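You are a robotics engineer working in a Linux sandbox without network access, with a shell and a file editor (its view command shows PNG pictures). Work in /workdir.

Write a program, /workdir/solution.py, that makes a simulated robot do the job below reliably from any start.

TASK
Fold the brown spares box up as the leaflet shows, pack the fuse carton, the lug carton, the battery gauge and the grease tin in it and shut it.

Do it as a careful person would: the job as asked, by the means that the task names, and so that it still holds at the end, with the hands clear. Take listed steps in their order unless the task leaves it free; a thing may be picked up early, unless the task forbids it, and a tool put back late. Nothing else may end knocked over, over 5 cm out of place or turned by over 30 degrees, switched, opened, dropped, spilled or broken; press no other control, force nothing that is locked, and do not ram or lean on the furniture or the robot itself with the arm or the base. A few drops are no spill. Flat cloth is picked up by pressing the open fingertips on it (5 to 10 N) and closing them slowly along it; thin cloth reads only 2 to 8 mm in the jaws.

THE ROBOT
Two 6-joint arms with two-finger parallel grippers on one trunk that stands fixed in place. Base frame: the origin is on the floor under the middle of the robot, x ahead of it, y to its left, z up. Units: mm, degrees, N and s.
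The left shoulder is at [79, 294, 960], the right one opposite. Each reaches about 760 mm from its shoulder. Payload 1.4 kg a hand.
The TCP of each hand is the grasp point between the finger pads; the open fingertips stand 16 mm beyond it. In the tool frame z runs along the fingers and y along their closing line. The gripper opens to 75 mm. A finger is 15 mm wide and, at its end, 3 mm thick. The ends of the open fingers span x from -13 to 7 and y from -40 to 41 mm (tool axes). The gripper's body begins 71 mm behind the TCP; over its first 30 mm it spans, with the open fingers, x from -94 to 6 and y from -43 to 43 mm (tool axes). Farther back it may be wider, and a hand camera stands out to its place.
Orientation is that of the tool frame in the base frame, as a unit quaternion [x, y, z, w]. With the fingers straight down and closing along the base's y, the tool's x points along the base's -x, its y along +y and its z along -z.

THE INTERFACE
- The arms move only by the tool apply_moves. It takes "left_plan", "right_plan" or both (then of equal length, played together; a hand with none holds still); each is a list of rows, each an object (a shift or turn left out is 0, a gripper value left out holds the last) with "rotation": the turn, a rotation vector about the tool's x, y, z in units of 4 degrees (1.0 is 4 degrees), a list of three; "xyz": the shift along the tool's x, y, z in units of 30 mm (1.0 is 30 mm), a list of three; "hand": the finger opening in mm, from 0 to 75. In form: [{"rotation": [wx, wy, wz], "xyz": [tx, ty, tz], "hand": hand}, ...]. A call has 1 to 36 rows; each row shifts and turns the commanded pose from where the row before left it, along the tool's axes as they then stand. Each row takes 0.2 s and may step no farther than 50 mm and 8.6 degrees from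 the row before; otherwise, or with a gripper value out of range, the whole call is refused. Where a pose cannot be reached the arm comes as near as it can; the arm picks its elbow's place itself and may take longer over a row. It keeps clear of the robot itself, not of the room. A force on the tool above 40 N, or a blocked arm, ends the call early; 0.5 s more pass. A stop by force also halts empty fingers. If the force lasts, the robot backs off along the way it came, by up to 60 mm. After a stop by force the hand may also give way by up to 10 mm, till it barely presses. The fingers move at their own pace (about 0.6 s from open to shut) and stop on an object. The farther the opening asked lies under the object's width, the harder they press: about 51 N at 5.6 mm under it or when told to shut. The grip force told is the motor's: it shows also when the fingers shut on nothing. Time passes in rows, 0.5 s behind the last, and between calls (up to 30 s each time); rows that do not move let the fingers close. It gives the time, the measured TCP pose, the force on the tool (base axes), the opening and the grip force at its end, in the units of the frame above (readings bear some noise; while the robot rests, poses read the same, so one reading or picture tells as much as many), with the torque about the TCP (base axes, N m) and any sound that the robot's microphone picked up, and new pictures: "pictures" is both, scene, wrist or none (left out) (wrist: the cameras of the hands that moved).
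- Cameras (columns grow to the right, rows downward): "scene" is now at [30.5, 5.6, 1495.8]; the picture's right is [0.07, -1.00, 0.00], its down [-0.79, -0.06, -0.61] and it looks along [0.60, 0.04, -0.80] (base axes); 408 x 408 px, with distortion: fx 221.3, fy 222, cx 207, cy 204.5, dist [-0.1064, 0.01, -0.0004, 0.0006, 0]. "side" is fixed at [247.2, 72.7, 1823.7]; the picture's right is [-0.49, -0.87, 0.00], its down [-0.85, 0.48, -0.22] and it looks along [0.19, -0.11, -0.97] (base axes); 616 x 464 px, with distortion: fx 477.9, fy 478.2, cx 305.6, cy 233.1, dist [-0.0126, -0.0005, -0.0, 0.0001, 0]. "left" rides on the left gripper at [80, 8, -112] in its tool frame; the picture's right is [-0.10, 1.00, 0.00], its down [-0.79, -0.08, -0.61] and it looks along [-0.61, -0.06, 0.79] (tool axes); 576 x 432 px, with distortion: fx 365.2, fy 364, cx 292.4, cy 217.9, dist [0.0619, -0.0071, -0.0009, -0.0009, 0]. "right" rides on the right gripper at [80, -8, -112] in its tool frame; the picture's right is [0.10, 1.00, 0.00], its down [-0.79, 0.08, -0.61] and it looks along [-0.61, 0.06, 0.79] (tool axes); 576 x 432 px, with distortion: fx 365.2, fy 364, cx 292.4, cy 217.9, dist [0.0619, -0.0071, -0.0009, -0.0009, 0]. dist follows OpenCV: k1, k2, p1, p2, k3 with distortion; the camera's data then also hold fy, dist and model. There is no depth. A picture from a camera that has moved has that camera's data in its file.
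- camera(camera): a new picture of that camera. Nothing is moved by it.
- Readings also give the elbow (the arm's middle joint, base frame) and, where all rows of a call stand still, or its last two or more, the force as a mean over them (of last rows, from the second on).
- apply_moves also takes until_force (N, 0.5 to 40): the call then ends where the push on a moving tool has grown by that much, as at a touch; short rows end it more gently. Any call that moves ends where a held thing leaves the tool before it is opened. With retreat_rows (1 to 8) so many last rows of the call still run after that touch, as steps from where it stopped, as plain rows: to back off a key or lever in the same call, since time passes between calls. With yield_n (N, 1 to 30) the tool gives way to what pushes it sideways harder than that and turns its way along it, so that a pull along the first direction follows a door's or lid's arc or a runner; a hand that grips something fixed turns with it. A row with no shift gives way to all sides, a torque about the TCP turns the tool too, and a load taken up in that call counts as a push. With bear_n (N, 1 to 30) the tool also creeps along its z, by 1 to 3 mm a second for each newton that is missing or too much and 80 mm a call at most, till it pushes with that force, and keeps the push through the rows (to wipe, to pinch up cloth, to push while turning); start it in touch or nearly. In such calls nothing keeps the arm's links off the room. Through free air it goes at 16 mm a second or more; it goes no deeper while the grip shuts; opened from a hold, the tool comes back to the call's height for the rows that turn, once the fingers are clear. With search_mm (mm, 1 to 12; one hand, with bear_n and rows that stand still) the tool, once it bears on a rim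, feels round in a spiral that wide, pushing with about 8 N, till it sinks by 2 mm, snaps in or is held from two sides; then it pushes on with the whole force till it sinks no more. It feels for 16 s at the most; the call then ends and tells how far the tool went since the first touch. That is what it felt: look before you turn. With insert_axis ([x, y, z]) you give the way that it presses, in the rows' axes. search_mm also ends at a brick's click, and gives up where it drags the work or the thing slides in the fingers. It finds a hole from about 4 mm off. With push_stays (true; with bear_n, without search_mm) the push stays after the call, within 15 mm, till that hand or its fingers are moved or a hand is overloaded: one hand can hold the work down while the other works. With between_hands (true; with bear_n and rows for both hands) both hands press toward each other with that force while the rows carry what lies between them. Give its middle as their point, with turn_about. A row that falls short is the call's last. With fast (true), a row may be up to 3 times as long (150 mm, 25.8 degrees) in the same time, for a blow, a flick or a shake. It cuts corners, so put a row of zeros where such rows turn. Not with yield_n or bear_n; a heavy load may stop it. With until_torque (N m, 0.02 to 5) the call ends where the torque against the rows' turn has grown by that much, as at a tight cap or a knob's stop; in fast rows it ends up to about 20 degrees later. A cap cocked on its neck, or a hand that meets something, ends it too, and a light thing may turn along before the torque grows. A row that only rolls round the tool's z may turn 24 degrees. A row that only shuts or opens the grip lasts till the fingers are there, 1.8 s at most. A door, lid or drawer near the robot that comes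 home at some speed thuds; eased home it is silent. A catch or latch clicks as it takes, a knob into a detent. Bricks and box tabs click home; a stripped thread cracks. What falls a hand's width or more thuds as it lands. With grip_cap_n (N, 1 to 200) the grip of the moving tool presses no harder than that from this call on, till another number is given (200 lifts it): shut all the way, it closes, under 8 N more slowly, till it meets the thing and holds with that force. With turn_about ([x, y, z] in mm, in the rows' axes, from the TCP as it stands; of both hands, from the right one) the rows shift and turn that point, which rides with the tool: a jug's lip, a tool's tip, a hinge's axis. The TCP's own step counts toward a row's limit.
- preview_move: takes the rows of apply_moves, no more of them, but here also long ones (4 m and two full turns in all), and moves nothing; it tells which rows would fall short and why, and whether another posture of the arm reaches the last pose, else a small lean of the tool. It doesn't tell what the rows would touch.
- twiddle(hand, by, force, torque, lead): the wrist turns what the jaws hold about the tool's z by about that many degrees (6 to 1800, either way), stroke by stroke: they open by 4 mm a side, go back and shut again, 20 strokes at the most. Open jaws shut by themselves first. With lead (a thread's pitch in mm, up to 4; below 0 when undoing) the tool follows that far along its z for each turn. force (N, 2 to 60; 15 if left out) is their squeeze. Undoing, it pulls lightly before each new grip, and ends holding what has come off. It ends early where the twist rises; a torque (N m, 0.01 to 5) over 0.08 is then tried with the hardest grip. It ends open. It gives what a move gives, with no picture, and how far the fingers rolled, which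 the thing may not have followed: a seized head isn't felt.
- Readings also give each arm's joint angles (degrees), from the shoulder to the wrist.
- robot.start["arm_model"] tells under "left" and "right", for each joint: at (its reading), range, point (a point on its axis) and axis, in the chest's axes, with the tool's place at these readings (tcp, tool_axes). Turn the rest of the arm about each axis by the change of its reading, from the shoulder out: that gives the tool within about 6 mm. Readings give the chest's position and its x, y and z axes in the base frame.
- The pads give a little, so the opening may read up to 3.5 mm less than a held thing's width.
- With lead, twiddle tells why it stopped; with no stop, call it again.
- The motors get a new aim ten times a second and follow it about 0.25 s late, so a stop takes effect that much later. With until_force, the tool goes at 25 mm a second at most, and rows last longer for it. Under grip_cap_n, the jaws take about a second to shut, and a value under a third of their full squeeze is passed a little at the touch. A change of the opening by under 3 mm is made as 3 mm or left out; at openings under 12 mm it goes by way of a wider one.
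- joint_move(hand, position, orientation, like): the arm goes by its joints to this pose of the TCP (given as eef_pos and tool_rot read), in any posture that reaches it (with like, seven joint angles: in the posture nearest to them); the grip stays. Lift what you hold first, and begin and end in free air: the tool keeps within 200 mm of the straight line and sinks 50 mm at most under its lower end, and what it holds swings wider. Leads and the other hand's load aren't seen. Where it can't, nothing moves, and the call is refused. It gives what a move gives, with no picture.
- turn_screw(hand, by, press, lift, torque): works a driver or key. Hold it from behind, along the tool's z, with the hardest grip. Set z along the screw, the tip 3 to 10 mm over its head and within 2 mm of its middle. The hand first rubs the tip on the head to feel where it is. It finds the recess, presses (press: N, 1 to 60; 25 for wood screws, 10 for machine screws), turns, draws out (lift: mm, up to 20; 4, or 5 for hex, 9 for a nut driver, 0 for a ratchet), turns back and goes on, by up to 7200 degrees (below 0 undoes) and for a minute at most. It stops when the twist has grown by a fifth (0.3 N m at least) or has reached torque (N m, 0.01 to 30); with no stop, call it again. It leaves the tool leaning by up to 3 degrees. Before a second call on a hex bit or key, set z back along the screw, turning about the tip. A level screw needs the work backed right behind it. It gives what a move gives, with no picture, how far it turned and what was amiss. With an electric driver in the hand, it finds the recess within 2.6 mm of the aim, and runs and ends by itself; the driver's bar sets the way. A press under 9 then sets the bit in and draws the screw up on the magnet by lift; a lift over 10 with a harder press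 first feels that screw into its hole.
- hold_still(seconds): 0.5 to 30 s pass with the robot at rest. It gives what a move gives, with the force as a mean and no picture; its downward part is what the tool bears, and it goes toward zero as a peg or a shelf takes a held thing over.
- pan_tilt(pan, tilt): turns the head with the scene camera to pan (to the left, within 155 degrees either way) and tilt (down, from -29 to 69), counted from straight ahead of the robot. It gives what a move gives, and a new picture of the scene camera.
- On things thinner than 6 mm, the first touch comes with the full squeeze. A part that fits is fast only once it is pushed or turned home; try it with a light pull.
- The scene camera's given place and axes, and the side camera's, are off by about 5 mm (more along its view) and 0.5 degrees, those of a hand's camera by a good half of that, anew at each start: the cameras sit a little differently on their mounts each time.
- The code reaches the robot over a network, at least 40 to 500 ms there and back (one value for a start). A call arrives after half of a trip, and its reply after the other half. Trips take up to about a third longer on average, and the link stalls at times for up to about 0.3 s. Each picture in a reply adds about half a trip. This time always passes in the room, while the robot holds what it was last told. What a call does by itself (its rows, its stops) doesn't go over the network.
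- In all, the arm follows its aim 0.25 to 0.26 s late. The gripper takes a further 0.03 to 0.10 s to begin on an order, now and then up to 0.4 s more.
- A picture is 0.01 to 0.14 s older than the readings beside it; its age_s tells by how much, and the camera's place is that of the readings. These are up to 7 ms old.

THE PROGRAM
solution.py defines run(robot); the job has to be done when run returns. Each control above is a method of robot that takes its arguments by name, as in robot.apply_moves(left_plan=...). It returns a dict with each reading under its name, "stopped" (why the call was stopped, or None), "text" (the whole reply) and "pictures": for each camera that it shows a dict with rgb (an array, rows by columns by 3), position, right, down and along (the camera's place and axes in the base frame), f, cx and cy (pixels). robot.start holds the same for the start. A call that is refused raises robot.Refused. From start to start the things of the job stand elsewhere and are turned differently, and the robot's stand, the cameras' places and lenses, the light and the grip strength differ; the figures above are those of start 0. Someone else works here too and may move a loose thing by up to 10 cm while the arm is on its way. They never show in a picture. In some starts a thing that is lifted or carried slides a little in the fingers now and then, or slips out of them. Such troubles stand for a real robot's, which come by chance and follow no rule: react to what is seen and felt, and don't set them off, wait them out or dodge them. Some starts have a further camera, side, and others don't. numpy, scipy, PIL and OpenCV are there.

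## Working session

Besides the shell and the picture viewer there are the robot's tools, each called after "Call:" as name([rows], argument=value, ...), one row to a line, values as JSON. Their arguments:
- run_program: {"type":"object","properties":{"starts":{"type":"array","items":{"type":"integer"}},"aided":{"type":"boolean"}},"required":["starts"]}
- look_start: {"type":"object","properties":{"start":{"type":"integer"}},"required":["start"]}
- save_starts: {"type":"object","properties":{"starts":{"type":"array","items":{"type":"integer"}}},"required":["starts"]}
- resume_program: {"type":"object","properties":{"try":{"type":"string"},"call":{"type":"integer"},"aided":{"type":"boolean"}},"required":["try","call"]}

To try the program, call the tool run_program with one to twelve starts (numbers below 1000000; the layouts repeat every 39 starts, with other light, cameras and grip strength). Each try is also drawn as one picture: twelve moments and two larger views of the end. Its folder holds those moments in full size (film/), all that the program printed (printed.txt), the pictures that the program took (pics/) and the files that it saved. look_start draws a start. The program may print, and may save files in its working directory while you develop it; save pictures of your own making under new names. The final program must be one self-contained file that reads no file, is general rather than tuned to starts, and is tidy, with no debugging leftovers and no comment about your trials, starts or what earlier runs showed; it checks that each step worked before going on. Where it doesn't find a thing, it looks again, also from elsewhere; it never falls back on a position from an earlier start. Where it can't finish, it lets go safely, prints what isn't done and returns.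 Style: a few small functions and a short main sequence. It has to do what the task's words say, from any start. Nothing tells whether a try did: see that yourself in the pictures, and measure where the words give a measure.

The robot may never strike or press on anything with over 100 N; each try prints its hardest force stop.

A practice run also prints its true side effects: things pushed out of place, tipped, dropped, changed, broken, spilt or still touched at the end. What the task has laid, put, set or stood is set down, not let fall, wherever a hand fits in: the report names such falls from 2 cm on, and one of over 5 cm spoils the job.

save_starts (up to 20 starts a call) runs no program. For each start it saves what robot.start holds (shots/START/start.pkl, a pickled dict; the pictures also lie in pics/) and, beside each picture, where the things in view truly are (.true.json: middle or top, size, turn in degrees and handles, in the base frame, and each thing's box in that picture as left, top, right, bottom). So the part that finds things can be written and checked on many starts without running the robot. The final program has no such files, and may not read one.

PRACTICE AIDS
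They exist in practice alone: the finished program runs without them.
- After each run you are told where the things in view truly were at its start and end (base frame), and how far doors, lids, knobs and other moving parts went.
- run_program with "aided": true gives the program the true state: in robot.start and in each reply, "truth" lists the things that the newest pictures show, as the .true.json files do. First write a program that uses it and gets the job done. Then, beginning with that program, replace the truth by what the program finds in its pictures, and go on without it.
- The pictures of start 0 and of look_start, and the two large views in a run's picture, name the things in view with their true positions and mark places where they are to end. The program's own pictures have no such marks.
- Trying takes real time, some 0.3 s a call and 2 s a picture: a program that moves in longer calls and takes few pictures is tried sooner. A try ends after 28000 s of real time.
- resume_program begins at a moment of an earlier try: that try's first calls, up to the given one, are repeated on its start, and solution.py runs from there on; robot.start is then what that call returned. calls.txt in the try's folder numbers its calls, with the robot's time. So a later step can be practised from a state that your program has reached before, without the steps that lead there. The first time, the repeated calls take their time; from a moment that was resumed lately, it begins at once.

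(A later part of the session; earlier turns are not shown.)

Call:
run_program(starts=[0,1,3,4,5,6,8,9], aided=true)

```text
start 0: the program ran to its end; ended at 607 s after 272 calls; force stops 0; side effects: none; picture: runs/067_start0/film.png
truly, at the start (base frame, mm): brown spares box middle [416.0, 65.0, 741.0], turned -169.0 degrees; fuse carton middle [366.0, 419.0, 749.0], turned 59.0 degrees; brown spares box inside top [416.0, 64.0, 743.0], turned -169.0 degrees; lug carton middle [524.0, 359.0, 750.0], turned -31.0 degrees; battery gauge middle [457.0, -380.0, 750.0], turned 108.0 degrees; grease tin middle [522.0, -293.0, 749.0], turned 139.0 degrees; brown spares box inner wall middle [385.0, 217.0, 741.0], turned to 0.0 degrees (shut 90.0, open 0.0); brown spares box wall top middle [390.0, 191.0, 741.0], turned to -0.0 degrees (shut 90.0, open 0.0); brown spares box front wall middle [396.0, 164.0, 741.0], turned to -0.0 degrees (shut 90.0, open 0.0); brown spares box right front ear middle [277.0, 142.0, 741.0], turned to -0.0 degrees (shut 90.0, open 0.0); brown spares box right side middle [297.0, 42.0, 741.0], turned to 0.0 degrees (shut 90.0, open 0.0); brown spares box left front ear middle [514.0, 189.0, 741.0], turned to -0.0 degrees (shut 90.0, open 0.0); brown spares box left side middle [534.0, 89.0, 741.0], turned to 0.0 degrees (shut 90.0, open 0.0); brown spares box back wall middle [435.0, -33.0, 741.0], turned to -0.0 degrees (shut 90.0, open 0.0); brown spares box right back ear middle [317.0, -57.0, 741.0], turned to 0.0 degrees (shut 90.0, open 0.0); brown spares box left back ear middle [553.0, -9.0, 741.0], turned to 0.0 degrees (shut 90.0, open 0.0)
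truly, at the end (base frame, mm): brown spares box middle [392.0, 182.0, 742.0], turned -166.0 degrees; fuse carton middle [366.0, 419.0, 749.0], turned 59.0 degrees; brown spares box inside top [393.0, 180.0, 743.0], turned -166.0 degrees; lug carton middle [524.0, 359.0, 750.0], turned -31.0 degrees; battery gauge middle [457.0, -380.0, 750.0], turned 108.0 degrees; grease tin middle [522.0, -293.0, 749.0], turned 139.0 degrees; brown spares box inner wall middle [359.0, 311.0, 767.0], turned to 71.6 degrees (shut 90.0, open 0.0); brown spares box wall top middle [361.0, 306.0, 742.0], turned to 13.5 degrees (shut 90.0, open 0.0); brown spares box right front ear middle [250.0, 251.0, 742.0], turned to 0.2 degrees (shut 90.0, open 0.0); brown spares box front wall middle [367.0, 279.0, 742.0], turned to -0.2 degrees (shut 90.0, open 0.0); brown spares box left front ear middle [484.0, 310.0, 742.0], turned to 0.3 degrees (shut 90.0, open 0.0); brown spares box right side middle [275.0, 152.0, 742.0], turned to 0.1 degrees (shut 90.0, open 0.0); brown spares box left side middle [509.0, 211.0, 742.0], turned to 0.2 degrees (shut 90.0, open 0.0)
truly, parts that move: brown spares box inner wall turns from 90 (shut) to 0 (open) degrees: 0 at the start, -0.4 to 121.9 on the way, 71.6 at the end; brown spares box wall top turns from 90 (shut) to 0 (open) degrees: -0 at the start, -0.3 to 34.8 on the way, 13.5 at the end; brown spares box front wall turns from 90 (shut) to 0 (open) degrees: -0 at the start, -0.6 to -0 on the way, -0.2 at the end; brown spares box right front ear turns from 90 (shut) to 0 (open) degrees: -0 at the start, -0 to 0.3 on the way, 0.2 at the end; brown spares box right side turns from 90 (shut) to 0 (open) degrees: 0 at the start, 0 to 0.2 on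 the way, 0.1 at the end; brown spares box left front ear turns from 90 (shut) to 0 (open) degrees: -0 at the start, -0 to 0.3 on the way, 0.3 at the end; brown spares box left side turns from 90 (shut) to 0 (open) degrees: 0 at the start, 0 to 0.2 on the way, 0.2 at the end; brown spares box back wall turns from 90 (shut) to 0 (open) degrees: -0 at the start, -0.2 to 0.1 on the way, 0.1 at the end

start 1: the program ran to its end; ended at 528 s after 235 calls; force stops 0; side effects: none; picture: runs/067_start1/film.png
truly, at the start (base frame, mm): brown spares box middle [319.0, 90.0, 741.0], turned 176.0 degrees; fuse carton middle [310.0, 347.0, 749.0], turned -131.0 degrees; brown spares box inside top [319.0, 88.0, 743.0], turned 176.0 degrees; lug carton middle [359.0, 444.0, 750.0], turned -39.0 degrees; battery gauge middle [385.0, -407.0, 750.0], turned -174.0 degrees; grease tin middle [508.0, -290.0, 749.0], turned -113.0 degrees; brown spares box lid middle [305.0, -106.0, 741.0], turned to 0.0 degrees (shut 90.0, open 0.0); brown spares box lid flap middle [298.0, -196.0, 741.0], turned to 0.0 degrees (shut 90.0, open 0.0); brown spares box left lid wing middle [414.0, -117.0, 741.0], turned to 0.0 degrees (shut 90.0, open 0.0); brown spares box back wall middle [311.0, -10.0, 741.0], turned to -0.0 degrees (shut 90.0, open 0.0); brown spares box right lid wing middle [194.0, -101.0, 741.0], turned to 0.0 degrees (shut 90.0, open 0.0); brown spares box front wall middle [326.0, 191.0, 741.0], turned to -0.0 degrees (shut 90.0, open 0.0); brown spares box wall top middle [328.0, 218.0, 741.0], turned to -0.0 degrees (shut 90.0, open 0.0); brown spares box right front ear middle [206.0, 201.0, 741.0], turned to -0.0 degrees (shut 90.0,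 open 0.0); brown spares box inner wall middle [330.0, 245.0, 741.0], turned to 0.0 degrees (shut 90.0, open 0.0); brown spares box left back ear middle [432.0, -18.0, 741.0], turned to 0.0 degrees (shut 90.0, open 0.0)
truly, at the end (base frame, mm): brown spares box middle [323.0, 150.0, 742.0], turned -179.0 degrees; fuse carton middle [310.0, 353.0, 749.0], turned -132.0 degrees; brown spares box inside top [323.0, 148.0, 743.0], turned -179.0 degrees; lug carton middle [359.0, 444.0, 750.0], turned -39.0 degrees; battery gauge middle [385.0, -407.0, 750.0], turned -174.0 degrees; grease tin middle [508.0, -290.0, 749.0], turned -113.0 degrees; brown spares box inner wall middle [322.0, 284.0, 766.0], turned to 76.8 degrees (shut 90.0, open 0.0); brown spares box wall top middle [322.0, 278.0, 742.0], turned to 7.1 degrees (shut 90.0, open 0.0); brown spares box right front ear middle [202.0, 251.0, 742.0], turned to 0.2 degrees (shut 90.0, open 0.0); brown spares box front wall middle [322.0, 251.0, 742.0], turned to -0.0 degrees (shut 90.0, open 0.0); brown spares box left front ear middle [443.0, 254.0, 742.0], turned to 0.3 degrees (shut 90.0, open 0.0); brown spares box right side middle [203.0, 149.0, 742.0], turned to 0.2 degrees (shut 90.0, open 0.0); brown spares box lid flap middle [326.0, -137.0, 741.0], turned to 0.0 degrees (shut 90.0, open 0.0)
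truly, parts that move: brown spares box lid turns from 90 (shut) to 0 (open) degrees: 0 at the start, 0 to 0 on the way, -0 at the end; brown spares box lid flap turns from 90 (shut) to 0 (open) degrees: 0 at the start, 0 to 0 on the way, 0 at the end; brown spares box left lid wing turns from 90 (shut) to 0 (open) degrees: 0 at the start, 0 to 0.1 on the way, 0.1 at the end; brown spares box back wall turns from 90 (shut) to 0 (open) degrees: -0 at the start, -0.1 to 0.1 on the way, 0 at the end; brown spares box right lid wing turns from 90 (shut) to 0 (open) degrees: 0 at the start, 0 to 0.1 on the way, 0.1 at the end; brown spares box front wall turns from 90 (shut) to 0 (open) degrees: -0 at the start, -1.2 to 0.1 on the way, -0 at the end; brown spares box wall top turns from 90 (shut) to 0 (open) degrees: -0 at the start, -0 to 16.2 on the way, 7.1 at the end; brown spares box right front ear turns from 90 (shut) to 0 (open) degrees: -0 at the start, -0 to 0.3 on the way, 0.2 at the end

start 3: the program ran to its end; ended at 554 s after 235 calls; force stops 0; side effects: none; picture: runs/067_start3/film.png
truly, at the start (base frame, mm): brown spares box middle [395.0, 60.0, 741.0], turned 11.0 degrees; fuse carton middle [478.0, 471.0, 749.0], turned -136.0 degrees; brown spares box inside top [394.0, 62.0, 743.0], turned 11.0 degrees; lug carton middle [299.0, 533.0, 750.0], turned -26.0 degrees; battery gauge middle [371.0, -257.0, 750.0], turned 48.0 degrees; grease tin middle [263.0, -168.0, 749.0], turned -119.0 degrees; brown spares box left front ear middle [297.0, -64.0, 741.0], turned to -0.0 degrees (shut 90.0, open 0.0); brown spares box left side middle [276.0, 37.0, 741.0], turned to 0.0 degrees (shut 90.0, open 0.0); brown spares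 box lid middle [356.0, 253.0, 741.0], turned to 0.0 degrees (shut 90.0, open 0.0); brown spares box left lid wing middle [247.0, 234.0, 741.0], turned to 0.0 degrees (shut 90.0, open 0.0); brown spares box lid flap middle [338.0, 342.0, 741.0], turned to 0.0 degrees (shut 90.0, open 0.0); brown spares box back wall middle [375.0, 159.0, 741.0], turned to -0.0 degrees (shut 90.0, open 0.0); brown spares box left back ear middle [257.0, 135.0, 741.0], turned to 0.0 degrees (shut 90.0, open 0.0); brown spares box front wall middle [415.0, -38.0, 741.0], turned to -0.0 degrees (shut 90.0, open 0.0); brown spares box wall top middle [420.0, -65.0, 741.0], turned to -0.0 degrees (shut 90.0, open 0.0); brown spares box right lid wing middle [464.0, 278.0, 741.0], turned to 0.0 degrees (shut 90.0, open 0.0)
truly, at the end (base frame, mm): brown spares box middle [286.0, 179.0, 742.0], turned 13.0 degrees; fuse carton middle [478.0, 471.0, 749.0], turned -136.0 degrees; brown spares box inside top [285.0, 180.0, 743.0], turned 13.0 degrees; lug carton middle [299.0, 533.0, 750.0], turned -26.0 degrees; battery gauge middle [371.0, -257.0, 750.0], turned 48.0 degrees; grease tin middle [263.0, -168.0, 749.0], turned -119.0 degrees; brown spares box lid flap middle [219.0, 458.0, 742.0], turned to 0.0 degrees (shut 90.0, open 0.0); brown spares box lid middle [240.0, 370.0, 741.0], turned to -0.0 degrees (shut 90.0, open 0.0); brown spares box right lid wing middle [346.0, 398.0, 742.0], turned to 0.1 degrees (shut 90.0, open 0.0); brown spares box left lid wing middle [132.0, 347.0, 742.0], turned to 0.0 degrees (shut 90.0, open 0.0); brown spares box back wall middle [262.0, 277.0, 741.0], turned to 0.0 degrees (shut 90.0, open 0.0); brown spares box right back ear middle [379.0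, 304.0, 742.0], turned to 0.1 degrees (shut 90.0, open 0.0); brown spares box left back ear middle [145.0, 248.0, 742.0], turned to 0.1 degrees (shut 90.0, open 0.0); brown spares box right side middle [403.0, 207.0, 742.0], turned to 0.2 degrees (shut 90.0, open 0.0); brown spares box left side middle [168.0, 151.0, 742.0], turned to 0.1 degrees (shut 90.0, open 0.0)
truly, parts that move: brown spares box left front ear turns from 90 (shut) to 0 (open) degrees: -0 at the start, -0 to 0.4 on the way, 0.3 at the end; brown spares box left side turns from 90 (shut) to 0 (open) degrees: 0 at the start, 0 to 0.2 on the way, 0.1 at the end; brown spares box lid turns from 90 (shut) to 0 (open) degrees: 0 at the start, 0 to 0 on the way, -0 at the end; brown spares box left lid wing turns from 90 (shut) to 0 (open) degrees: 0 at the start, 0 to 0 on the way, 0 at the end; brown spares box lid flap turns from 90 (shut) to 0 (open) degrees: 0 at the start, 0 to 0 on the way, 0 at the end; brown spares box back wall turns from 90 (shut) to 0 (open) degrees: -0 at the start, -0.1 to 0.1 on the way, 0 at the end; brown spares box left back ear turns from 90 (shut) to 0 (open) degrees: 0 at the start, 0 to 0.2 on the way, 0.1 at the end; brown spares box front wall turns from 90 (shut) to 0 (open) degrees: -0 at the start, -0.3 to -0 on the way, -0.1 at the end

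start 4: the program ran to its end; ended at 280 s after 126 calls; force stops 0; side effects: none; picture: runs/067_start4/film.png
truly, at the start (base frame, mm): brown spares box middle [499.0, 61.0, 741.0], turned -179.0 degrees; fuse carton middle [437.0, 458.0, 749.0], turned -142.0 degrees; brown spares box inside top [499.0, 59.0, 743.0], turned -179.0 degrees; lug carton middle [388.0, 312.0, 750.0], turned -87.0 degrees; battery gauge middle [380.0, -229.0, 750.0], turned -163.0 degrees; grease tin middle [493.0, -338.0, 749.0], turned 16.0 degrees; brown spares box right back ear middle [380.0, -41.0, 741.0], turned to 0.0 degrees (shut 90.0, open 0.0); brown spares box right lid wing middle [391.0, -140.0, 741.0], turned to 0.0 degrees (shut 90.0, open 0.0); brown spares box right side middle [378.0, 60.0, 741.0], turned to 0.0 degrees (shut 90.0, open 0.0); brown spares box right front ear middle [377.0, 162.0, 741.0], turned to -0.0 degrees (shut 90.0, open 0.0); brown spares box lid middle [501.0, -135.0, 741.0], turned to 0.0 degrees (shut 90.0, open 0.0); brown spares box back wall middle [500.0, -40.0, 741.0], turned to -0.0 degrees (shut 90.0, open 0.0); brown spares box inner wall middle [497.0, 216.0, 741.0], turned to 0.0 degrees (shut 90.0, open 0.0); brown spares box lid flap middle [502.0, -226.0, 741.0], turned to 0.0 degrees (shut 90.0, open 0.0); brown spares box wall top middle [497.0, 189.0, 741.0], turned to -0.0 degrees (shut 90.0, open 0.0); brown spares box front wall middle [498.0, 162.0, 741.0], turned to -0.0 degrees (shut 90.0, open 0.0)
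truly, at the end (base frame, mm): brown spares box middle [464.0, 52.0, 742.0], turned 180.0 degrees; fuse carton middle [437.0, 458.0, 749.0], turned -142.0 degrees; brown spares box inside top [464.0, 51.0, 743.0], turned 180.0 degrees; lug carton middle [450.0, 577.0, 750.0], turned 0.0 degrees; battery gauge middle [410.0, -481.0, 750.0], turned 180.0 degrees; grease tin middle [493.0, -338.0, 749.0], turned 16.0 degrees; brown spares box lid flap middle [463.0, -235.0, 741.0], turned to 0.0 degrees (shut 90.0, open 0.0); brown spares box right front ear middle [344.0, 155.0, 742.0], turned to 0.1 degrees (shut 90.0, open 0.0); brown spares box inner wall middle [465.0, 190.0, 767.0], turned to 54.6 degrees (shut 90.0, open 0.0); brown spares box right lid wing middle [353.0, -147.0, 742.0], turned to 0.1 degrees (shut 90.0, open 0.0); brown spares box wall top middle [465.0, 180.0, 743.0], turned to 20.1 degrees (shut 90.0, open 0.0)
truly, parts that move: brown spares box right back ear turns from 90 (shut) to 0 (open) degrees: 0 at the start, 0 to 0.1 on the way, 0.1 at the end; brown spares box right lid wing turns from 90 (shut) to 0 (open) degrees: 0 at the start, 0 to 0.1 on the way, 0.1 at the end; brown spares box right side turns from 90 (shut) to 0 (open) degrees: 0 at the start, 0 to 0.2 on the way, 0.2 at the end; brown spares box right front ear turns from 90 (shut) to 0 (open) degrees: -0 at the start, -0 to 0.1 on the way, 0.1 at the end; brown spares box lid turns from 90 (shut) to 0 (open) degrees: 0 at the start, -0.1 to 0 on the way, -0.1 at the end; brown spares box back wall turns from 90 (shut) to 0 (open) degrees: -0 at the start, -0 to 0.1 on the way, 0 at the end; brown spares box inner wall turns from 90 (shut) to 0 (open) degrees: 0 at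 the start, 0 to 100.7 on the way, 54.6 at the end; brown spares box lid flap turns from 90 (shut) to 0 (open) degrees: 0 at the start, 0 to 0 on the way, 0 at the end

start 5: the program ran to its end; ended at 177 s after 90 calls; force stops 0; side effects: none; picture: runs/067_start5/film.png
truly, at the start (base frame, mm): brown spares box middle [367.0, -42.0, 741.0], turned 169.0 degrees; fuse carton middle [310.0, 313.0, 749.0], turned -57.0 degrees; brown spares box inside top [367.0, -43.0, 743.0], turned 169.0 degrees; lug carton middle [483.0, 388.0, 750.0], turned -91.0 degrees; battery gauge middle [499.0, -364.0, 750.0], turned -20.0 degrees; grease tin middle [405.0, -412.0, 749.0], turned -101.0 degrees; brown spares box lid middle [330.0, -234.0, 741.0], turned to -0.0 degrees (shut 90.0, open 0.0); brown spares box right front ear middle [268.0, 82.0, 741.0], turned to -0.0 degrees (shut 90.0, open 0.0); brown spares box back wall middle [348.0, -140.0, 741.0], turned to -0.0 degrees (shut 90.0, open 0.0); brown spares box wall top middle [391.0, 84.0, 741.0], turned to -0.0 degrees (shut 90.0, open 0.0); brown spares box inner wall middle [396.0, 111.0, 741.0], turned to -0.0 degrees (shut 90.0, open 0.0); brown spares box front wall middle [386.0, 57.0, 741.0], turned to -0.0 degrees (shut 90.0, open 0.0); brown spares box left lid wing middle [437.0, -258.0, 741.0], turned to 0.0 degrees (shut 90.0, open 0.0); brown spares box right lid wing middle [221.0, -216.0, 741.0], turned to 0.0 degrees (shut 90.0, open 0.0); brown spares box lid flap middle [312.0, -324.0, 741.0], turned to 0.0 degrees (shut 90.0, open 0.0); brown spares box left back ear middle [466.0, -163.0, 741.0], turned to 0.0 degrees (shut 90.0, open 0.0)
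truly, at the end (base frame, mm): brown spares box middle [367.0, -41.0, 742.0], turned 168.0 degrees; fuse carton middle [310.0, 313.0, 749.0], turned -57.0 degrees; brown spares box inside top [367.0, -43.0, 743.0], turned 168.0 degrees; lug carton middle [483.0, 388.0, 750.0], turned -91.0 degrees; battery gauge middle [499.0, -364.0, 750.0], turned -20.0 degrees; grease tin middle [405.0, -412.0, 749.0], turned -101.0 degrees; brown spares box lid flap middle [310.0, -323.0, 742.0], turned to -0.0 degrees (shut 90.0, open 0.0); brown spares box lid middle [328.0, -234.0, 742.0], turned to 0.0 degrees (shut 90.0, open 0.0); brown spares box right lid wing middle [219.0, -215.0, 742.0], turned to 0.0 degrees (shut 90.0, open 0.0); brown spares box left lid wing middle [435.0, -259.0, 742.0], turned to 0.1 degrees (shut 90.0, open 0.0); brown spares box back wall middle [347.0, -140.0, 741.0], turned to 0.0 degrees (shut 90.0, open 0.0); brown spares box right back ear middle [229.0, -115.0, 742.0], turned to 0.1 degrees (shut 90.0, open 0.0)
truly, parts that move: brown spares box lid turns from 90 (shut) to 0 (open) degrees: -0 at the start, -0.1 to -0 on the way, 0 at the end; brown spares box right front ear turns from 90 (shut) to 0 (open) degrees: -0 at the start, -0 to 0.3 on the way, 0.3 at the end; brown spares box back wall turns from 90 (shut) to 0 (open) degrees: -0 at the start, -0.1 to 0.1 on the way, 0 at the end; brown spares box wall top turns from 90 (shut) to 0 (open) degrees: -0 at the start, -0 to 44.7 on the way, 22.2 at the end; brown spares box inner wall turns from 90 (shut) to 0 (open) degrees: -0 at the start, -1.1 to 92.5 on the way, 48.8 at the end; brown spares box front wall turns from 90 (shut) to 0 (open) degrees: -0 at the start, -0.9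 to 7.7 on the way, -0 at the end; brown spares box left lid wing turns from 90 (shut) to 0 (open) degrees: 0 at the start, 0 to 0.1 on the way, 0.1 at the end; brown spares box right lid wing turns from 90 (shut) to 0 (open) degrees: 0 at the start, 0 to 0 on the way, 0 at the end

start 6: the program ran to its end; ended at 604 s after 275 calls; force stops 0; side effects: none; picture: runs/067_start6/film.png
truly, at the start (base frame, mm): brown spares box middle [370.0, 4.0, 741.0], turned -14.0 degrees; fuse carton middle [219.0, 288.0, 749.0], turned 50.0 degrees; brown spares box inside top [370.0, 6.0, 743.0], turned -14.0 degrees; lug carton middle [345.0, 387.0, 750.0], turned 42.0 degrees; battery gauge middle [235.0, -315.0, 750.0], turned 54.0 degrees; grease tin middle [404.0, -262.0, 749.0], turned 175.0 degrees; brown spares box left back ear middle [277.0, 131.0, 741.0], turned to 0.0 degrees (shut 90.0, open 0.0); brown spares box back wall middle [394.0, 102.0, 741.0], turned to -0.0 degrees (shut 90.0, open 0.0); brown spares box left side middle [253.0, 33.0, 741.0], turned to 0.0 degrees (shut 90.0, open 0.0); brown spares box left lid wing middle [311.0, 224.0, 741.0], turned to 0.0 degrees (shut 90.0, open 0.0); brown spares box lid middle [418.0, 195.0, 741.0], turned to 0.0 degrees (shut 90.0, open 0.0); brown spares box left front ear middle [228.0, -66.0, 741.0], turned to -0.0 degrees (shut 90.0, open 0.0); brown spares box wall top middle [339.0, -120.0, 741.0], turned to -0.0 degrees (shut 90.0, open 0.0); brown spares box front wall middle [345.0, -94.0, 741.0], turned to -0.0 degrees (shut 90.0, open 0.0); brown spares box inner wall middle [332.0, -146.0, 741.0], turned to 0.0 degrees (shut 90.0, open 0.0); brown spares box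 lid flap middle [440.0, 283.0, 741.0], turned to 0.0 degrees (shut 90.0, open 0.0)
truly, at the end (base frame, mm): brown spares box middle [376.0, -80.0, 742.0], turned -11.0 degrees; fuse carton middle [219.0, 288.0, 749.0], turned 50.0 degrees; brown spares box inside top [377.0, -78.0, 743.0], turned -11.0 degrees; lug carton middle [345.0, 387.0, 750.0], turned 42.0 degrees; battery gauge middle [235.0, -315.0, 750.0], turned 54.0 degrees; grease tin middle [404.0, -262.0, 749.0], turned 175.0 degrees; brown spares box inner wall middle [350.0, -213.0, 765.0], turned to 78.8 degrees (shut 90.0, open 0.0); brown spares box wall top middle [352.0, -206.0, 742.0], turned to 1.9 degrees (shut 90.0, open 0.0); brown spares box front wall middle [357.0, -179.0, 742.0], turned to -0.0 degrees (shut 90.0, open 0.0); brown spares box left front ear middle [238.0, -157.0, 742.0], turned to 0.2 degrees (shut 90.0, open 0.0); brown spares box lid flap middle [432.0, 202.0, 741.0], turned to 0.0 degrees (shut 90.0, open 0.0); brown spares box left lid wing middle [307.0, 137.0, 742.0], turned to 0.1 degrees (shut 90.0, open 0.0); brown spares box right front ear middle [475.0, -204.0, 742.0], turned to 0.2 degrees (shut 90.0, open 0.0)
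truly, parts that move: brown spares box left back ear turns from 90 (shut) to 0 (open) degrees: 0 at the start, 0 to 0.1 on the way, 0 at the end; brown spares box back wall turns from 90 (shut) to 0 (open) degrees: -0 at the start, -0.1 to 0.1 on the way, 0 at the end; brown spares box left side turns from 90 (shut) to 0 (open) degrees: 0 at the start, 0 to 0.2 on the way, 0.1 at the end; brown spares box left lid wing turns from 90 (shut) to 0 (open) degrees: 0 at the start, 0 to 0.1 on the way, 0.1 at the end; brown spares box lid turns from 90 (shut) to 0 (open) degrees: 0 at the start, 0 to 0 on the way, 0 at the end; brown spares box left front ear turns from 90 (shut) to 0 (open) degrees: -0 at the start, -0 to 0.4 on the way, 0.2 at the end; brown spares box wall top turns from 90 (shut) to 0 (open) degrees: -0 at the start, -0.9 to 11.6 on the way, 1.9 at the end; brown spares box front wall turns from 90 (shut) to 0 (open) degrees: -0 at the start, -0.6 to 4.3 on the way, -0 at the end

start 8: the program ran to its end; ended at 691 s after 275 calls; force stops 0; side effects: none; picture: runs/067_start8/film.png
truly, at the start (base frame, mm): brown spares box middle [422.0, 78.0, 741.0], turned -37.0 degrees; fuse carton middle [303.0, 544.0, 749.0], turned 173.0 degrees; brown spares box inside top [423.0, 79.0, 743.0], turned -37.0 degrees; lug carton middle [391.0, 525.0, 750.0], turned 90.0 degrees; battery gauge middle [343.0, -198.0, 750.0], turned -2.0 degrees; grease tin middle [547.0, -223.0, 749.0], turned -158.0 degrees; brown spares box left back ear middle [385.0, 230.0, 741.0], turned to 0.0 degrees (shut 90.0, open 0.0); brown spares box left side middle [325.0, 150.0, 741.0], turned to 0.0 degrees (shut 90.0, open 0.0); brown spares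 box left lid wing middle [452.0, 304.0, 741.0], turned to 0.0 degrees (shut 90.0, open 0.0); brown spares box left front ear middle [264.0, 67.0, 741.0], turned to -0.0 degrees (shut 90.0, open 0.0); brown spares box back wall middle [482.0, 159.0, 741.0], turned to -0.0 degrees (shut 90.0, open 0.0); brown spares box lid middle [539.0, 235.0, 741.0], turned to 0.0 degrees (shut 90.0, open 0.0); brown spares box front wall middle [362.0, -3.0, 741.0], turned to -0.0 degrees (shut 90.0, open 0.0); brown spares box wall top middle [345.0, -25.0, 741.0], turned to -0.0 degrees (shut 90.0, open 0.0); brown spares box lid flap middle [593.0, 309.0, 741.0], turned to 0.0 degrees (shut 90.0, open 0.0); brown spares box inner wall middle [329.0, -47.0, 741.0], turned to 0.0 degrees (shut 90.0, open 0.0)
truly, at the end (base frame, mm): brown spares box middle [395.0, 16.0, 742.0], turned -34.0 degrees; fuse carton middle [303.0, 544.0, 749.0], turned 173.0 degrees; brown spares box inside top [396.0, 17.0, 743.0], turned -34.0 degrees; lug carton middle [391.0, 525.0, 750.0], turned 90.0 degrees; battery gauge middle [343.0, -198.0, 750.0], turned -2.0 degrees; grease tin middle [547.0, -223.0, 749.0], turned -158.0 degrees; brown spares box left lid wing middle [413.0, 243.0, 742.0], turned to 0.0 degrees (shut 90.0, open 0.0); brown spares box left back ear middle [350.0, 166.0, 742.0], turned to 0.1 degrees (shut 90.0, open 0.0); brown spares box inner wall middle [321.0, -97.0, 765.0], turned to 80.2 degrees (shut 90.0, open 0.0); brown spares box lid flap middle [554.0, 255.0, 742.0], turned to 0.0 degrees (shut 90.0, open 0.0)
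truly, parts that move: brown spares box left back ear turns from 90 (shut) to 0 (open) degrees: 0 at the start, 0 to 0.1 on the way, 0.1 at the end; brown spares box left side turns from 90 (shut) to 0 (open) degrees: 0 at the start, 0 to 0.2 on the way, 0.2 at the end; brown spares box left lid wing turns from 90 (shut) to 0 (open) degrees: 0 at the start, 0 to 0 on the way, 0 at the end; brown spares box left front ear turns from 90 (shut) to 0 (open) degrees: -0 at the start, -0 to 0.5 on the way, 0.3 at the end; brown spares box back wall turns from 90 (shut) to 0 (open) degrees: -0 at the start, -0.1 to -0 on the way, 0 at the end; brown spares box lid turns from 90 (shut) to 0 (open) degrees: 0 at the start, 0 to 0 on the way, 0 at the end; brown spares box front wall turns from 90 (shut) to 0 (open) degrees: -0 at the start, -0.4 to 3.5 on the way, -0 at the end; brown spares box wall top turns from 90 (shut) to 0 (open) degrees: -0 at the start, -0.1 to 10.6 on the way, 1.3 at the end

start 9: the program ran to its end; ended at 296 s after 126 calls; force stops 0; side effects: none; picture: runs/067_start9/film.png
truly, at the start (base frame, mm): brown spares box middle [408.0, 29.0, 741.0], turned -13.0 degrees; fuse carton middle [533.0, 390.0, 749.0], turned -64.0 degrees; brown spares box inside top [409.0, 31.0, 743.0], turned -13.0 degrees; lug carton middle [343.0, 433.0, 750.0], turned -126.0 degrees; battery gauge middle [345.0, -242.0, 750.0], turned 178.0 degrees; grease tin middle [457.0, -271.0, 749.0], turned -176.0 degrees; brown spares box left lid wing middle [344.0, 247.0, 741.0], turned to 0.0 degrees (shut 90.0, open 0.0); brown spares box wall top middle [380.0, -96.0, 741.0], turned to -0.0 degrees (shut 90.0, open 0.0); brown spares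 box inner wall middle [375.0, -122.0, 741.0], turned to 0.0 degrees (shut 90.0, open 0.0); brown spares box front wall middle [386.0, -69.0, 741.0], turned to -0.0 degrees (shut 90.0, open 0.0); brown spares box left front ear middle [268.0, -45.0, 741.0], turned to -0.0 degrees (shut 90.0, open 0.0); brown spares box left back ear middle [312.0, 153.0, 741.0], turned to 0.0 degrees (shut 90.0, open 0.0); brown spares box lid middle [451.0, 221.0, 741.0], turned to 0.0 degrees (shut 90.0, open 0.0); brown spares box left side middle [290.0, 55.0, 741.0], turned to 0.0 degrees (shut 90.0, open 0.0); brown spares box back wall middle [430.0, 127.0, 741.0], turned to -0.0 degrees (shut 90.0, open 0.0); brown spares box lid flap middle [471.0, 309.0, 741.0], turned to 0.0 degrees (shut 90.0, open 0.0)
truly, at the end (base frame, mm): brown spares box middle [404.0, 69.0, 742.0], turned -12.0 degrees; fuse carton middle [347.0, 541.0, 749.0], turned 1.0 degrees; brown spares box inside top [404.0, 71.0, 743.0], turned -12.0 degrees; lug carton middle [475.0, 541.0, 750.0], turned 0.0 degrees; battery gauge middle [345.0, -242.0, 750.0], turned 178.0 degrees; grease tin middle [457.0, -271.0, 749.0], turned -176.0 degrees; brown spares box left lid wing middle [339.0, 288.0, 742.0], turned to 0.0 degrees (shut 90.0, open 0.0); brown spares box lid flap middle [465.0, 350.0, 742.0], turned to -0.0 degrees (shut 90.0, open 0.0); brown spares box left back ear middle [308.0, 193.0, 742.0], turned to 0.1 degrees (shut 90.0, open 0.0); brown spares box lid middle [446.0, 261.0, 742.0], turned to -0.1 degrees (shut 90.0, open 0.0); brown spares box back wall middle [425.0, 168.0, 742.0], turned to 0.1 degrees (shut 90.0, open 0.0)
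truly, parts that move: brown spares box left lid wing turns from 90 (shut) to 0 (open) degrees: 0 at the start, 0 to 0 on the way, 0 at the end; brown spares box wall top turns from 90 (shut) to 0 (open) degrees: -0 at the start, -0.1 to 59.1 on the way, 27.1 at the end; brown spares box inner wall turns from 90 (shut) to 0 (open) degrees: 0 at the start, 0 to 77.6 on the way, 41.3 at the end; brown spares box front wall turns from 90 (shut) to 0 (open) degrees: -0 at the start, -0.2 to 9 on the way, -0 at the end; brown spares box left front ear turns from 90 (shut) to 0 (open) degrees: -0 at the start, -0 to 0.3 on the way, 0.3 at the end; brown spares box left back ear turns from 90 (shut) to 0 (open) degrees: 0 at the start, 0 to 0.2 on the way, 0.1 at the end; brown spares box lid turns from 90 (shut) to 0 (open) degrees: 0 at the start, -0.1 to 0 on the way, -0.1 at the end; brown spares box left side turns from 90 (shut) to 0 (open) degrees: 0 at the start, 0 to 0.2 on the way, 0.2 at the end
```

```bash
cd /workdir; for s in 0 1 3 4 5 6 8 9; do echo "== $s"; dev/p 250 067_start$s | grep -v '^ File\|^ *[~^]*$' | tail -n +2 | tail -14; done
```

```text
== 0
 S[]
8 t8 DO lifting the top l [-24 1] [] m (4, 16, 34) [iw=11] m (7, 15, 45) [iw=24] m (7, 15, 45) [417,62,-169 iw=34] m (7, 15, 45) [416,66,-169 iw=53 wt=13] S[]
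52 t106 DO lifting the top l [-24 1] [] m (7, 15, 45) [416,70,-169 iw=57] m (7, 15, 45) [416,74,-169 iw=61] m (7, 15, 45) [415,78,-169 iw=64] m (7, 15, 45) [414,83,-169] S[]
96 t206 DO lifting the top l [-24 1] [] m (7, 15, 45) [414,87,-169] m (7, 15, 45) [412,94,-169 iw=67 wt=15] m (7, 15, 45) [411,102,-169] m (7, 15, 45) [410,107,-168] S[]
140 t307 DO lifting the top l [-24 1] [] m (7, 15, 45) [409,113,-168] m (7, 15, 45) [407,121,-168] m (7, 15, 45) [405,127,-168 iw=69] m (7, 15, 45) [405,132,-167 wt=13] S[]
184 t408 DO lifting the top l [0 1] [] m (7, 15, 45) [403,138,-167] m (7, 15, 45) [401,145,-167 iw=71] m (7, 15, 45) [399,153,-167 wt=15] m (7, 15, 45) [397,161,-167] S[]
228 t508 DO lifting the top l [0 1] [] m (7, 15, 45) [396,168,-166] m (7, 15, 45) [395,174,-166] m (7, 15, 45) [394,179,-166] m (7, 15, 45) [392,182,-166] S[]
272 t607 DO lifting the top l [0 1] Traceback (most recent call last):
 try: trial(Counted(robot))
 work(w,[top,R3([top])])
 advance(world, pending)
 note(world, move)
 f(world,move); n[0]+=1; assert n[0]<7
AssertionError
== 1
 S[]
8 t8 DO lifting the top l [0 1] [] m (1.5, 14, 34) [318,85,176 iw=6 wt=3] m (7, 15, 45) [iw=17] m (7, 15, 45) [318,81,176 iw=27 wt=7] m (7, 15, 45) [iw=54] S[]
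52 t106 DO lifting the top l [0 1] [] m (7, 15, 45) [318,89,176 iw=65] m (7, 15, 45) [319,97,176 iw=70] m (7, 15, 45) [320,104,176 iw=72] m (7, 15, 45) [321,113,176 iw=74] S[]
96 t208 DO lifting the top l [24 1] [] m (7, 15, 45) [322,121,177] m (7, 15, 45) [324,130,177 iw=76] m (7, 15, 45) [324,138,177] m (7, 15, 45) [325,147,178] S[]
140 t308 DO lifting the top l [24 1] [] m (7, 15, 45) [325,154,178] m (7, 15, 45) [326,160,178] m (7, 15, 45) [327,169,178] m (7, 15, 45) [327,177,179] S[]
184 t407 TOW l [326. 132. 743.] [ -7. -70. 0.] S[322,121,179]
191 t427 DO lifting the top l [24 1] [] m (7, 15, 45) [322,127,180] m (7, 15, 45) [322,137,-180] m (7, 15, 45) [323,145,-180] m (7, 15, 45) [323,150,-179] S[]
235 t528 TOW l [324. 105. 743.] [ 17. -20. 0.]Traceback (most recent call last):
 try: trial(Counted(robot))
 work(w,[top,R3([top])])
 advance(world, pending)
 note(world, move)
 f(world,move); n[0]+=1; assert n[0]<7
AssertionError
== 3
 S[]
8 t9 TOW l [386. 104. 743.] [-111. 47. 0.] S[300,103,10]
15 t30 DO lifting the top l [ 0 -1] [] m (1.5, 14, 34) [] m (1.5, 14, 34) [] m (1.5, 14, 34) [300,100,11] m (1.5, 14, 34) [iw=8] S[]
59 t130 DO lifting the top l [ 0 -1] [] m (7, 15, 45) [299,110,11 iw=18] m (7, 15, 45) [298,117,12 iw=26] m (7, 15, 45) [297,121,12 iw=37 wt=2] m (7, 15, 45) [296,125,12 iw=51] S[]
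103 t233 DO lifting the top l [ 0 -1] [] m (7, 15, 45) [294,132,12 iw=60 wt=6] m (7, 15, 45) [293,135,12 iw=66] m (7, 15, 45) [291,138,13 wt=8] m (7, 15, 45) [290,141,13 iw=70] S[]
147 t340 DO lifting the top l [ 0 -1] [] m (7, 15, 45) [] m (7, 15, 45) [289,150,13 wt=6] m (7, 15, 45) [288,154,13 wt=8] m (7, 15, 45) [288,158,13] S[]
191 t447 DO lifting the top l [ 0 -1] [] m (7, 15, 45) [287,162,13] m (7, 15, 45) [287,168,13] m (7, 15, 45) [286,174,13] m (7, 15, 45) [286,179,13] S[]
235 t554 DO lifting the top l [ 0 -1] Traceback (most recent call last):
 try: trial(Counted(robot))
 work(w,[top,R3([top])])
 advance(world, pending)
 note(world, move)
 f(world,move); n[0]+=1; assert n[0]<7
AssertionError
== 4
 S[]
8 t8 ASIDE lug carton [448. 576. 0.] look_at [-1. -1. 0.] 1.00 S[]
23 t46 ASIDE battery gauge [ 416. -480. 0.] look_at [2. 0. 1.] 0.79 S[]
37 t80 TOW l [500. 16. 743.] [-43. -4. 0.] S[464,58,-179]
44 t102 DO lifting the top l [-24 1] [] m (4, 16, 34) [463,53,-179 iw=10] m (7, 15, 45) [iw=20] m (7, 15, 45) [465,49,-180 iw=33] m (7, 15, 45) [463,50,180 iw=48 wt=19] S[]
88 t200 DO rolling the front wall over l [0 1 0] [25. 62. 3.] []
 err [ 1. 7. -3.] depth 14 f,t,i 8 39 89 box [0. 0.] 0
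 err [ 0. 33. 4.] depth 33 f,t,i 0 18 50 box [0. 0.] 0
 err [ 4. 26. -8.] depth 47 f,t,i 0 18 50 box [0. 0.] 0
 err [ 5. 15. -19.] depth 61 f,t,i 0 18 50 box [0. 0.] 0
 err [ 4. 7. -17.] depth 66 f,t,i 0 18 50 box [0. 0.] 0
 err [ 2. 6. -12.] depth 69 f,t,i 0 18 50 box [0. 0.] 0 S[iw=50]
112 t248 DO lifting the top l [-24 1] [] m (7, 15, 45) [iw=55] S[]
== 5
 S[]
8 t7 DO lifting the top l [-24 1] [] m (1.5, 14, 34) [366,-39,169] m (1.5, 14, 34) [365,-43,169 iw=10] m (7, 15, 45) [iw=23] m (7, 15, 45) [366,-47,169 iw=34 wt=3] S[]
52 t104 DO lifting the top l [-24 1] [] m (7, 15, 45) [367,-43,169 iw=48 wt=23] S[]
66 t136 DO rolling the front wall over l [0 1 0] [25. 62. 3.] []
 err [ 2. 8. -1.] depth 12 f,t,i 7 44 86 box [0. 0.] 0
 err [ 4. 30. 3.] depth 30 f,t,i 0 22 48 box [0. 0.] 0
 err [ 6. 28. -6.] depth 43 f,t,i 0 22 48 box [0. 0.] 0
 err [ 6. 14. -19.] depth 59 f,t,i 0 22 48 box [0. 0.] 0
 err [ 5. 8. -16.] depth 62 f,t,i 0 22 48 box [0. 0.] 0
 err [ 4. 8. -10.] depth 65 f,t,i 0 22 48 box [0. 0.] 0 S[]
== 6
 S[]
8 t8 DO lifting the top r [24 -1] [] m (4, 16, 34) [371,-1,-13] m (4, 16, 34) [370,-7,-13] m (4, 16, 34) [369,-14,-12] m (4, 16, 34) [370,-19,-12] S[]
52 t104 DO lifting the top r [24 -1] [] m (4, 16, 34) [369,-26,-11] m (4, 16, 34) [iw=4] m (4, 16, 34) [369,-30,-11] m (4, 16, 34) [] S[]
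96 t200 DO lifting the top r [ 0 -1] [] m (4, 16, 34) [iw=14] m (7, 15, 45) [371,-27,-10 iw=25] m (7, 15, 45) [iw=36] m (7, 15, 45) ~ [iw=71] S[]
143 t300 DO lifting the top r [ 0 -1] [] m (7, 15, 45) [373,-30,-10 iw=73 wt=2] m (7, 15, 45) [373,-34,-10 iw=75] m (7, 15, 45) [373,-40,-10 iw=77] m (7, 15, 45) [374,-44,-10] S[]
187 t402 DO lifting the top r [ 0 -1] [] m (7, 15, 45) [374,-50,-10] m (7, 15, 45) [374,-55,-11 iw=79] m (7, 15, 45) [376,-58,-11] m (7, 15, 45) [376,-62,-11] S[]
231 t504 DO lifting the top r [ 0 -1] [] m (7, 15, 45) [376,-66,-11] m (7, 15, 45) [376,-71,-11] m (7, 15, 45) [376,-76,-11] m (7, 15, 45) [376,-80,-11] S[]
275 t604 DO lifting the top r [ 0 -1] Traceback (most recent call last):
 try: trial(Counted(robot))
 work(w,[top,R3([top])])
 advance(world, pending)
 note(world, move)
 f(world,move); n[0]+=1; assert n[0]<7
AssertionError
== 8
 S[]
8 t7 DO lifting the top l [ 0 -1] [] m (4, 16, 34) [] m (4, 16, 34) [421,74,-37] m (4, 16, 34) [] m (4, 16, 34) [424,77,-36 iw=11] S[]
52 t114 DO lifting the top l [ 0 -1] [] m (7, 15, 45) [iw=23] m (7, 15, 45) [427,82,-36 iw=36] m (7, 15, 45) ~ [426,79,-36 iw=73] m (7, 15, 45) [] S[]
99 t229 DO lifting the top l [ 0 -1] [] m (7, 15, 45) [425,76,-35 iw=76] m (7, 15, 45) [422,71,-35] m (7, 15, 45) [420,68,-35 iw=78] m (7, 15, 45) [] S[]
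143 t343 DO lifting the top l [ 0 -1] [] m (7, 15, 45) [417,61,-35] m (7, 15, 45) [415,57,-35] m (7, 15, 45) [414,53,-35] m (7, 15, 45) [411,48,-35] S[]
187 t457 DO lifting the top l [ 0 -1] [] m (7, 15, 45) [408,42,-35 iw=80] m (7, 15, 45) [406,38,-34] m (7, 15, 45) [404,35,-34] m (7, 15, 45) [401,29,-34] S[]
231 t574 DO lifting the top l [ 0 -1] [] m (7, 15, 45) [400,26,-34] m (7, 15, 45) [398,23,-34] m (7, 15, 45) [397,19,-34] m (7, 15, 45) [395,16,-34] S[]
275 t691 DO lifting the top l [24 -1] Traceback (most recent call last):
 try: trial(Counted(robot))
 work(w,[top,R3([top])])
 advance(world, pending)
 note(world, move)
 f(world,move); n[0]+=1; assert n[0]<7
AssertionError
== 9
 S[]
8 t8 ASIDE fuse carton [352. 544. 0.] look_at [3. 1. 0.] 0.96 S[]
22 t45 ASIDE lug carton [480. 544. 0.] look_at [ 3. 1. -1.] 1.00 S[]
37 t81 TOW l [418. 73. 743.] [-12. 28. 0.] S[399,55,-13]
44 t101 DO lifting the top l [24 -1] [] m (1.5, 14, 34) [400,60,-13 iw=10] m (7, 15, 45) [402,64,-13] m (7, 15, 45) [403,69,-13 iw=20] m (7, 15, 45) [iw=32] S[]
88 t212 DO lifting the top l [24 -1] [] m (7, 15, 45) [iw=41 wt=26] S[]
102 t251 DO rolling the front wall over r [ 0 -1 -15] [-25. 62. 3.] []
 err [1. 5. 2.] depth 13 f,t,i 9 50 68 box [0. 0.] 0
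 err [ 3. 32. 18.] depth 17 f,t,i 0 27 41 box [0. 0.] 0
 err [-3. 23. 5.] depth 31 f,t,i 0 27 41 box [0. 0.] 0
 err [ -9. 6. -10.] depth 48 f,t,i 0 27 41 box [0. 0.] 0
 err [-14. -13. -22.] depth 62 f,t,i 0 27 41 box [0. 0.] 0
 err [-13. -13. -16.] depth 66 f,t,i 0 27 41 box [0. 0.] 0 S[]
```

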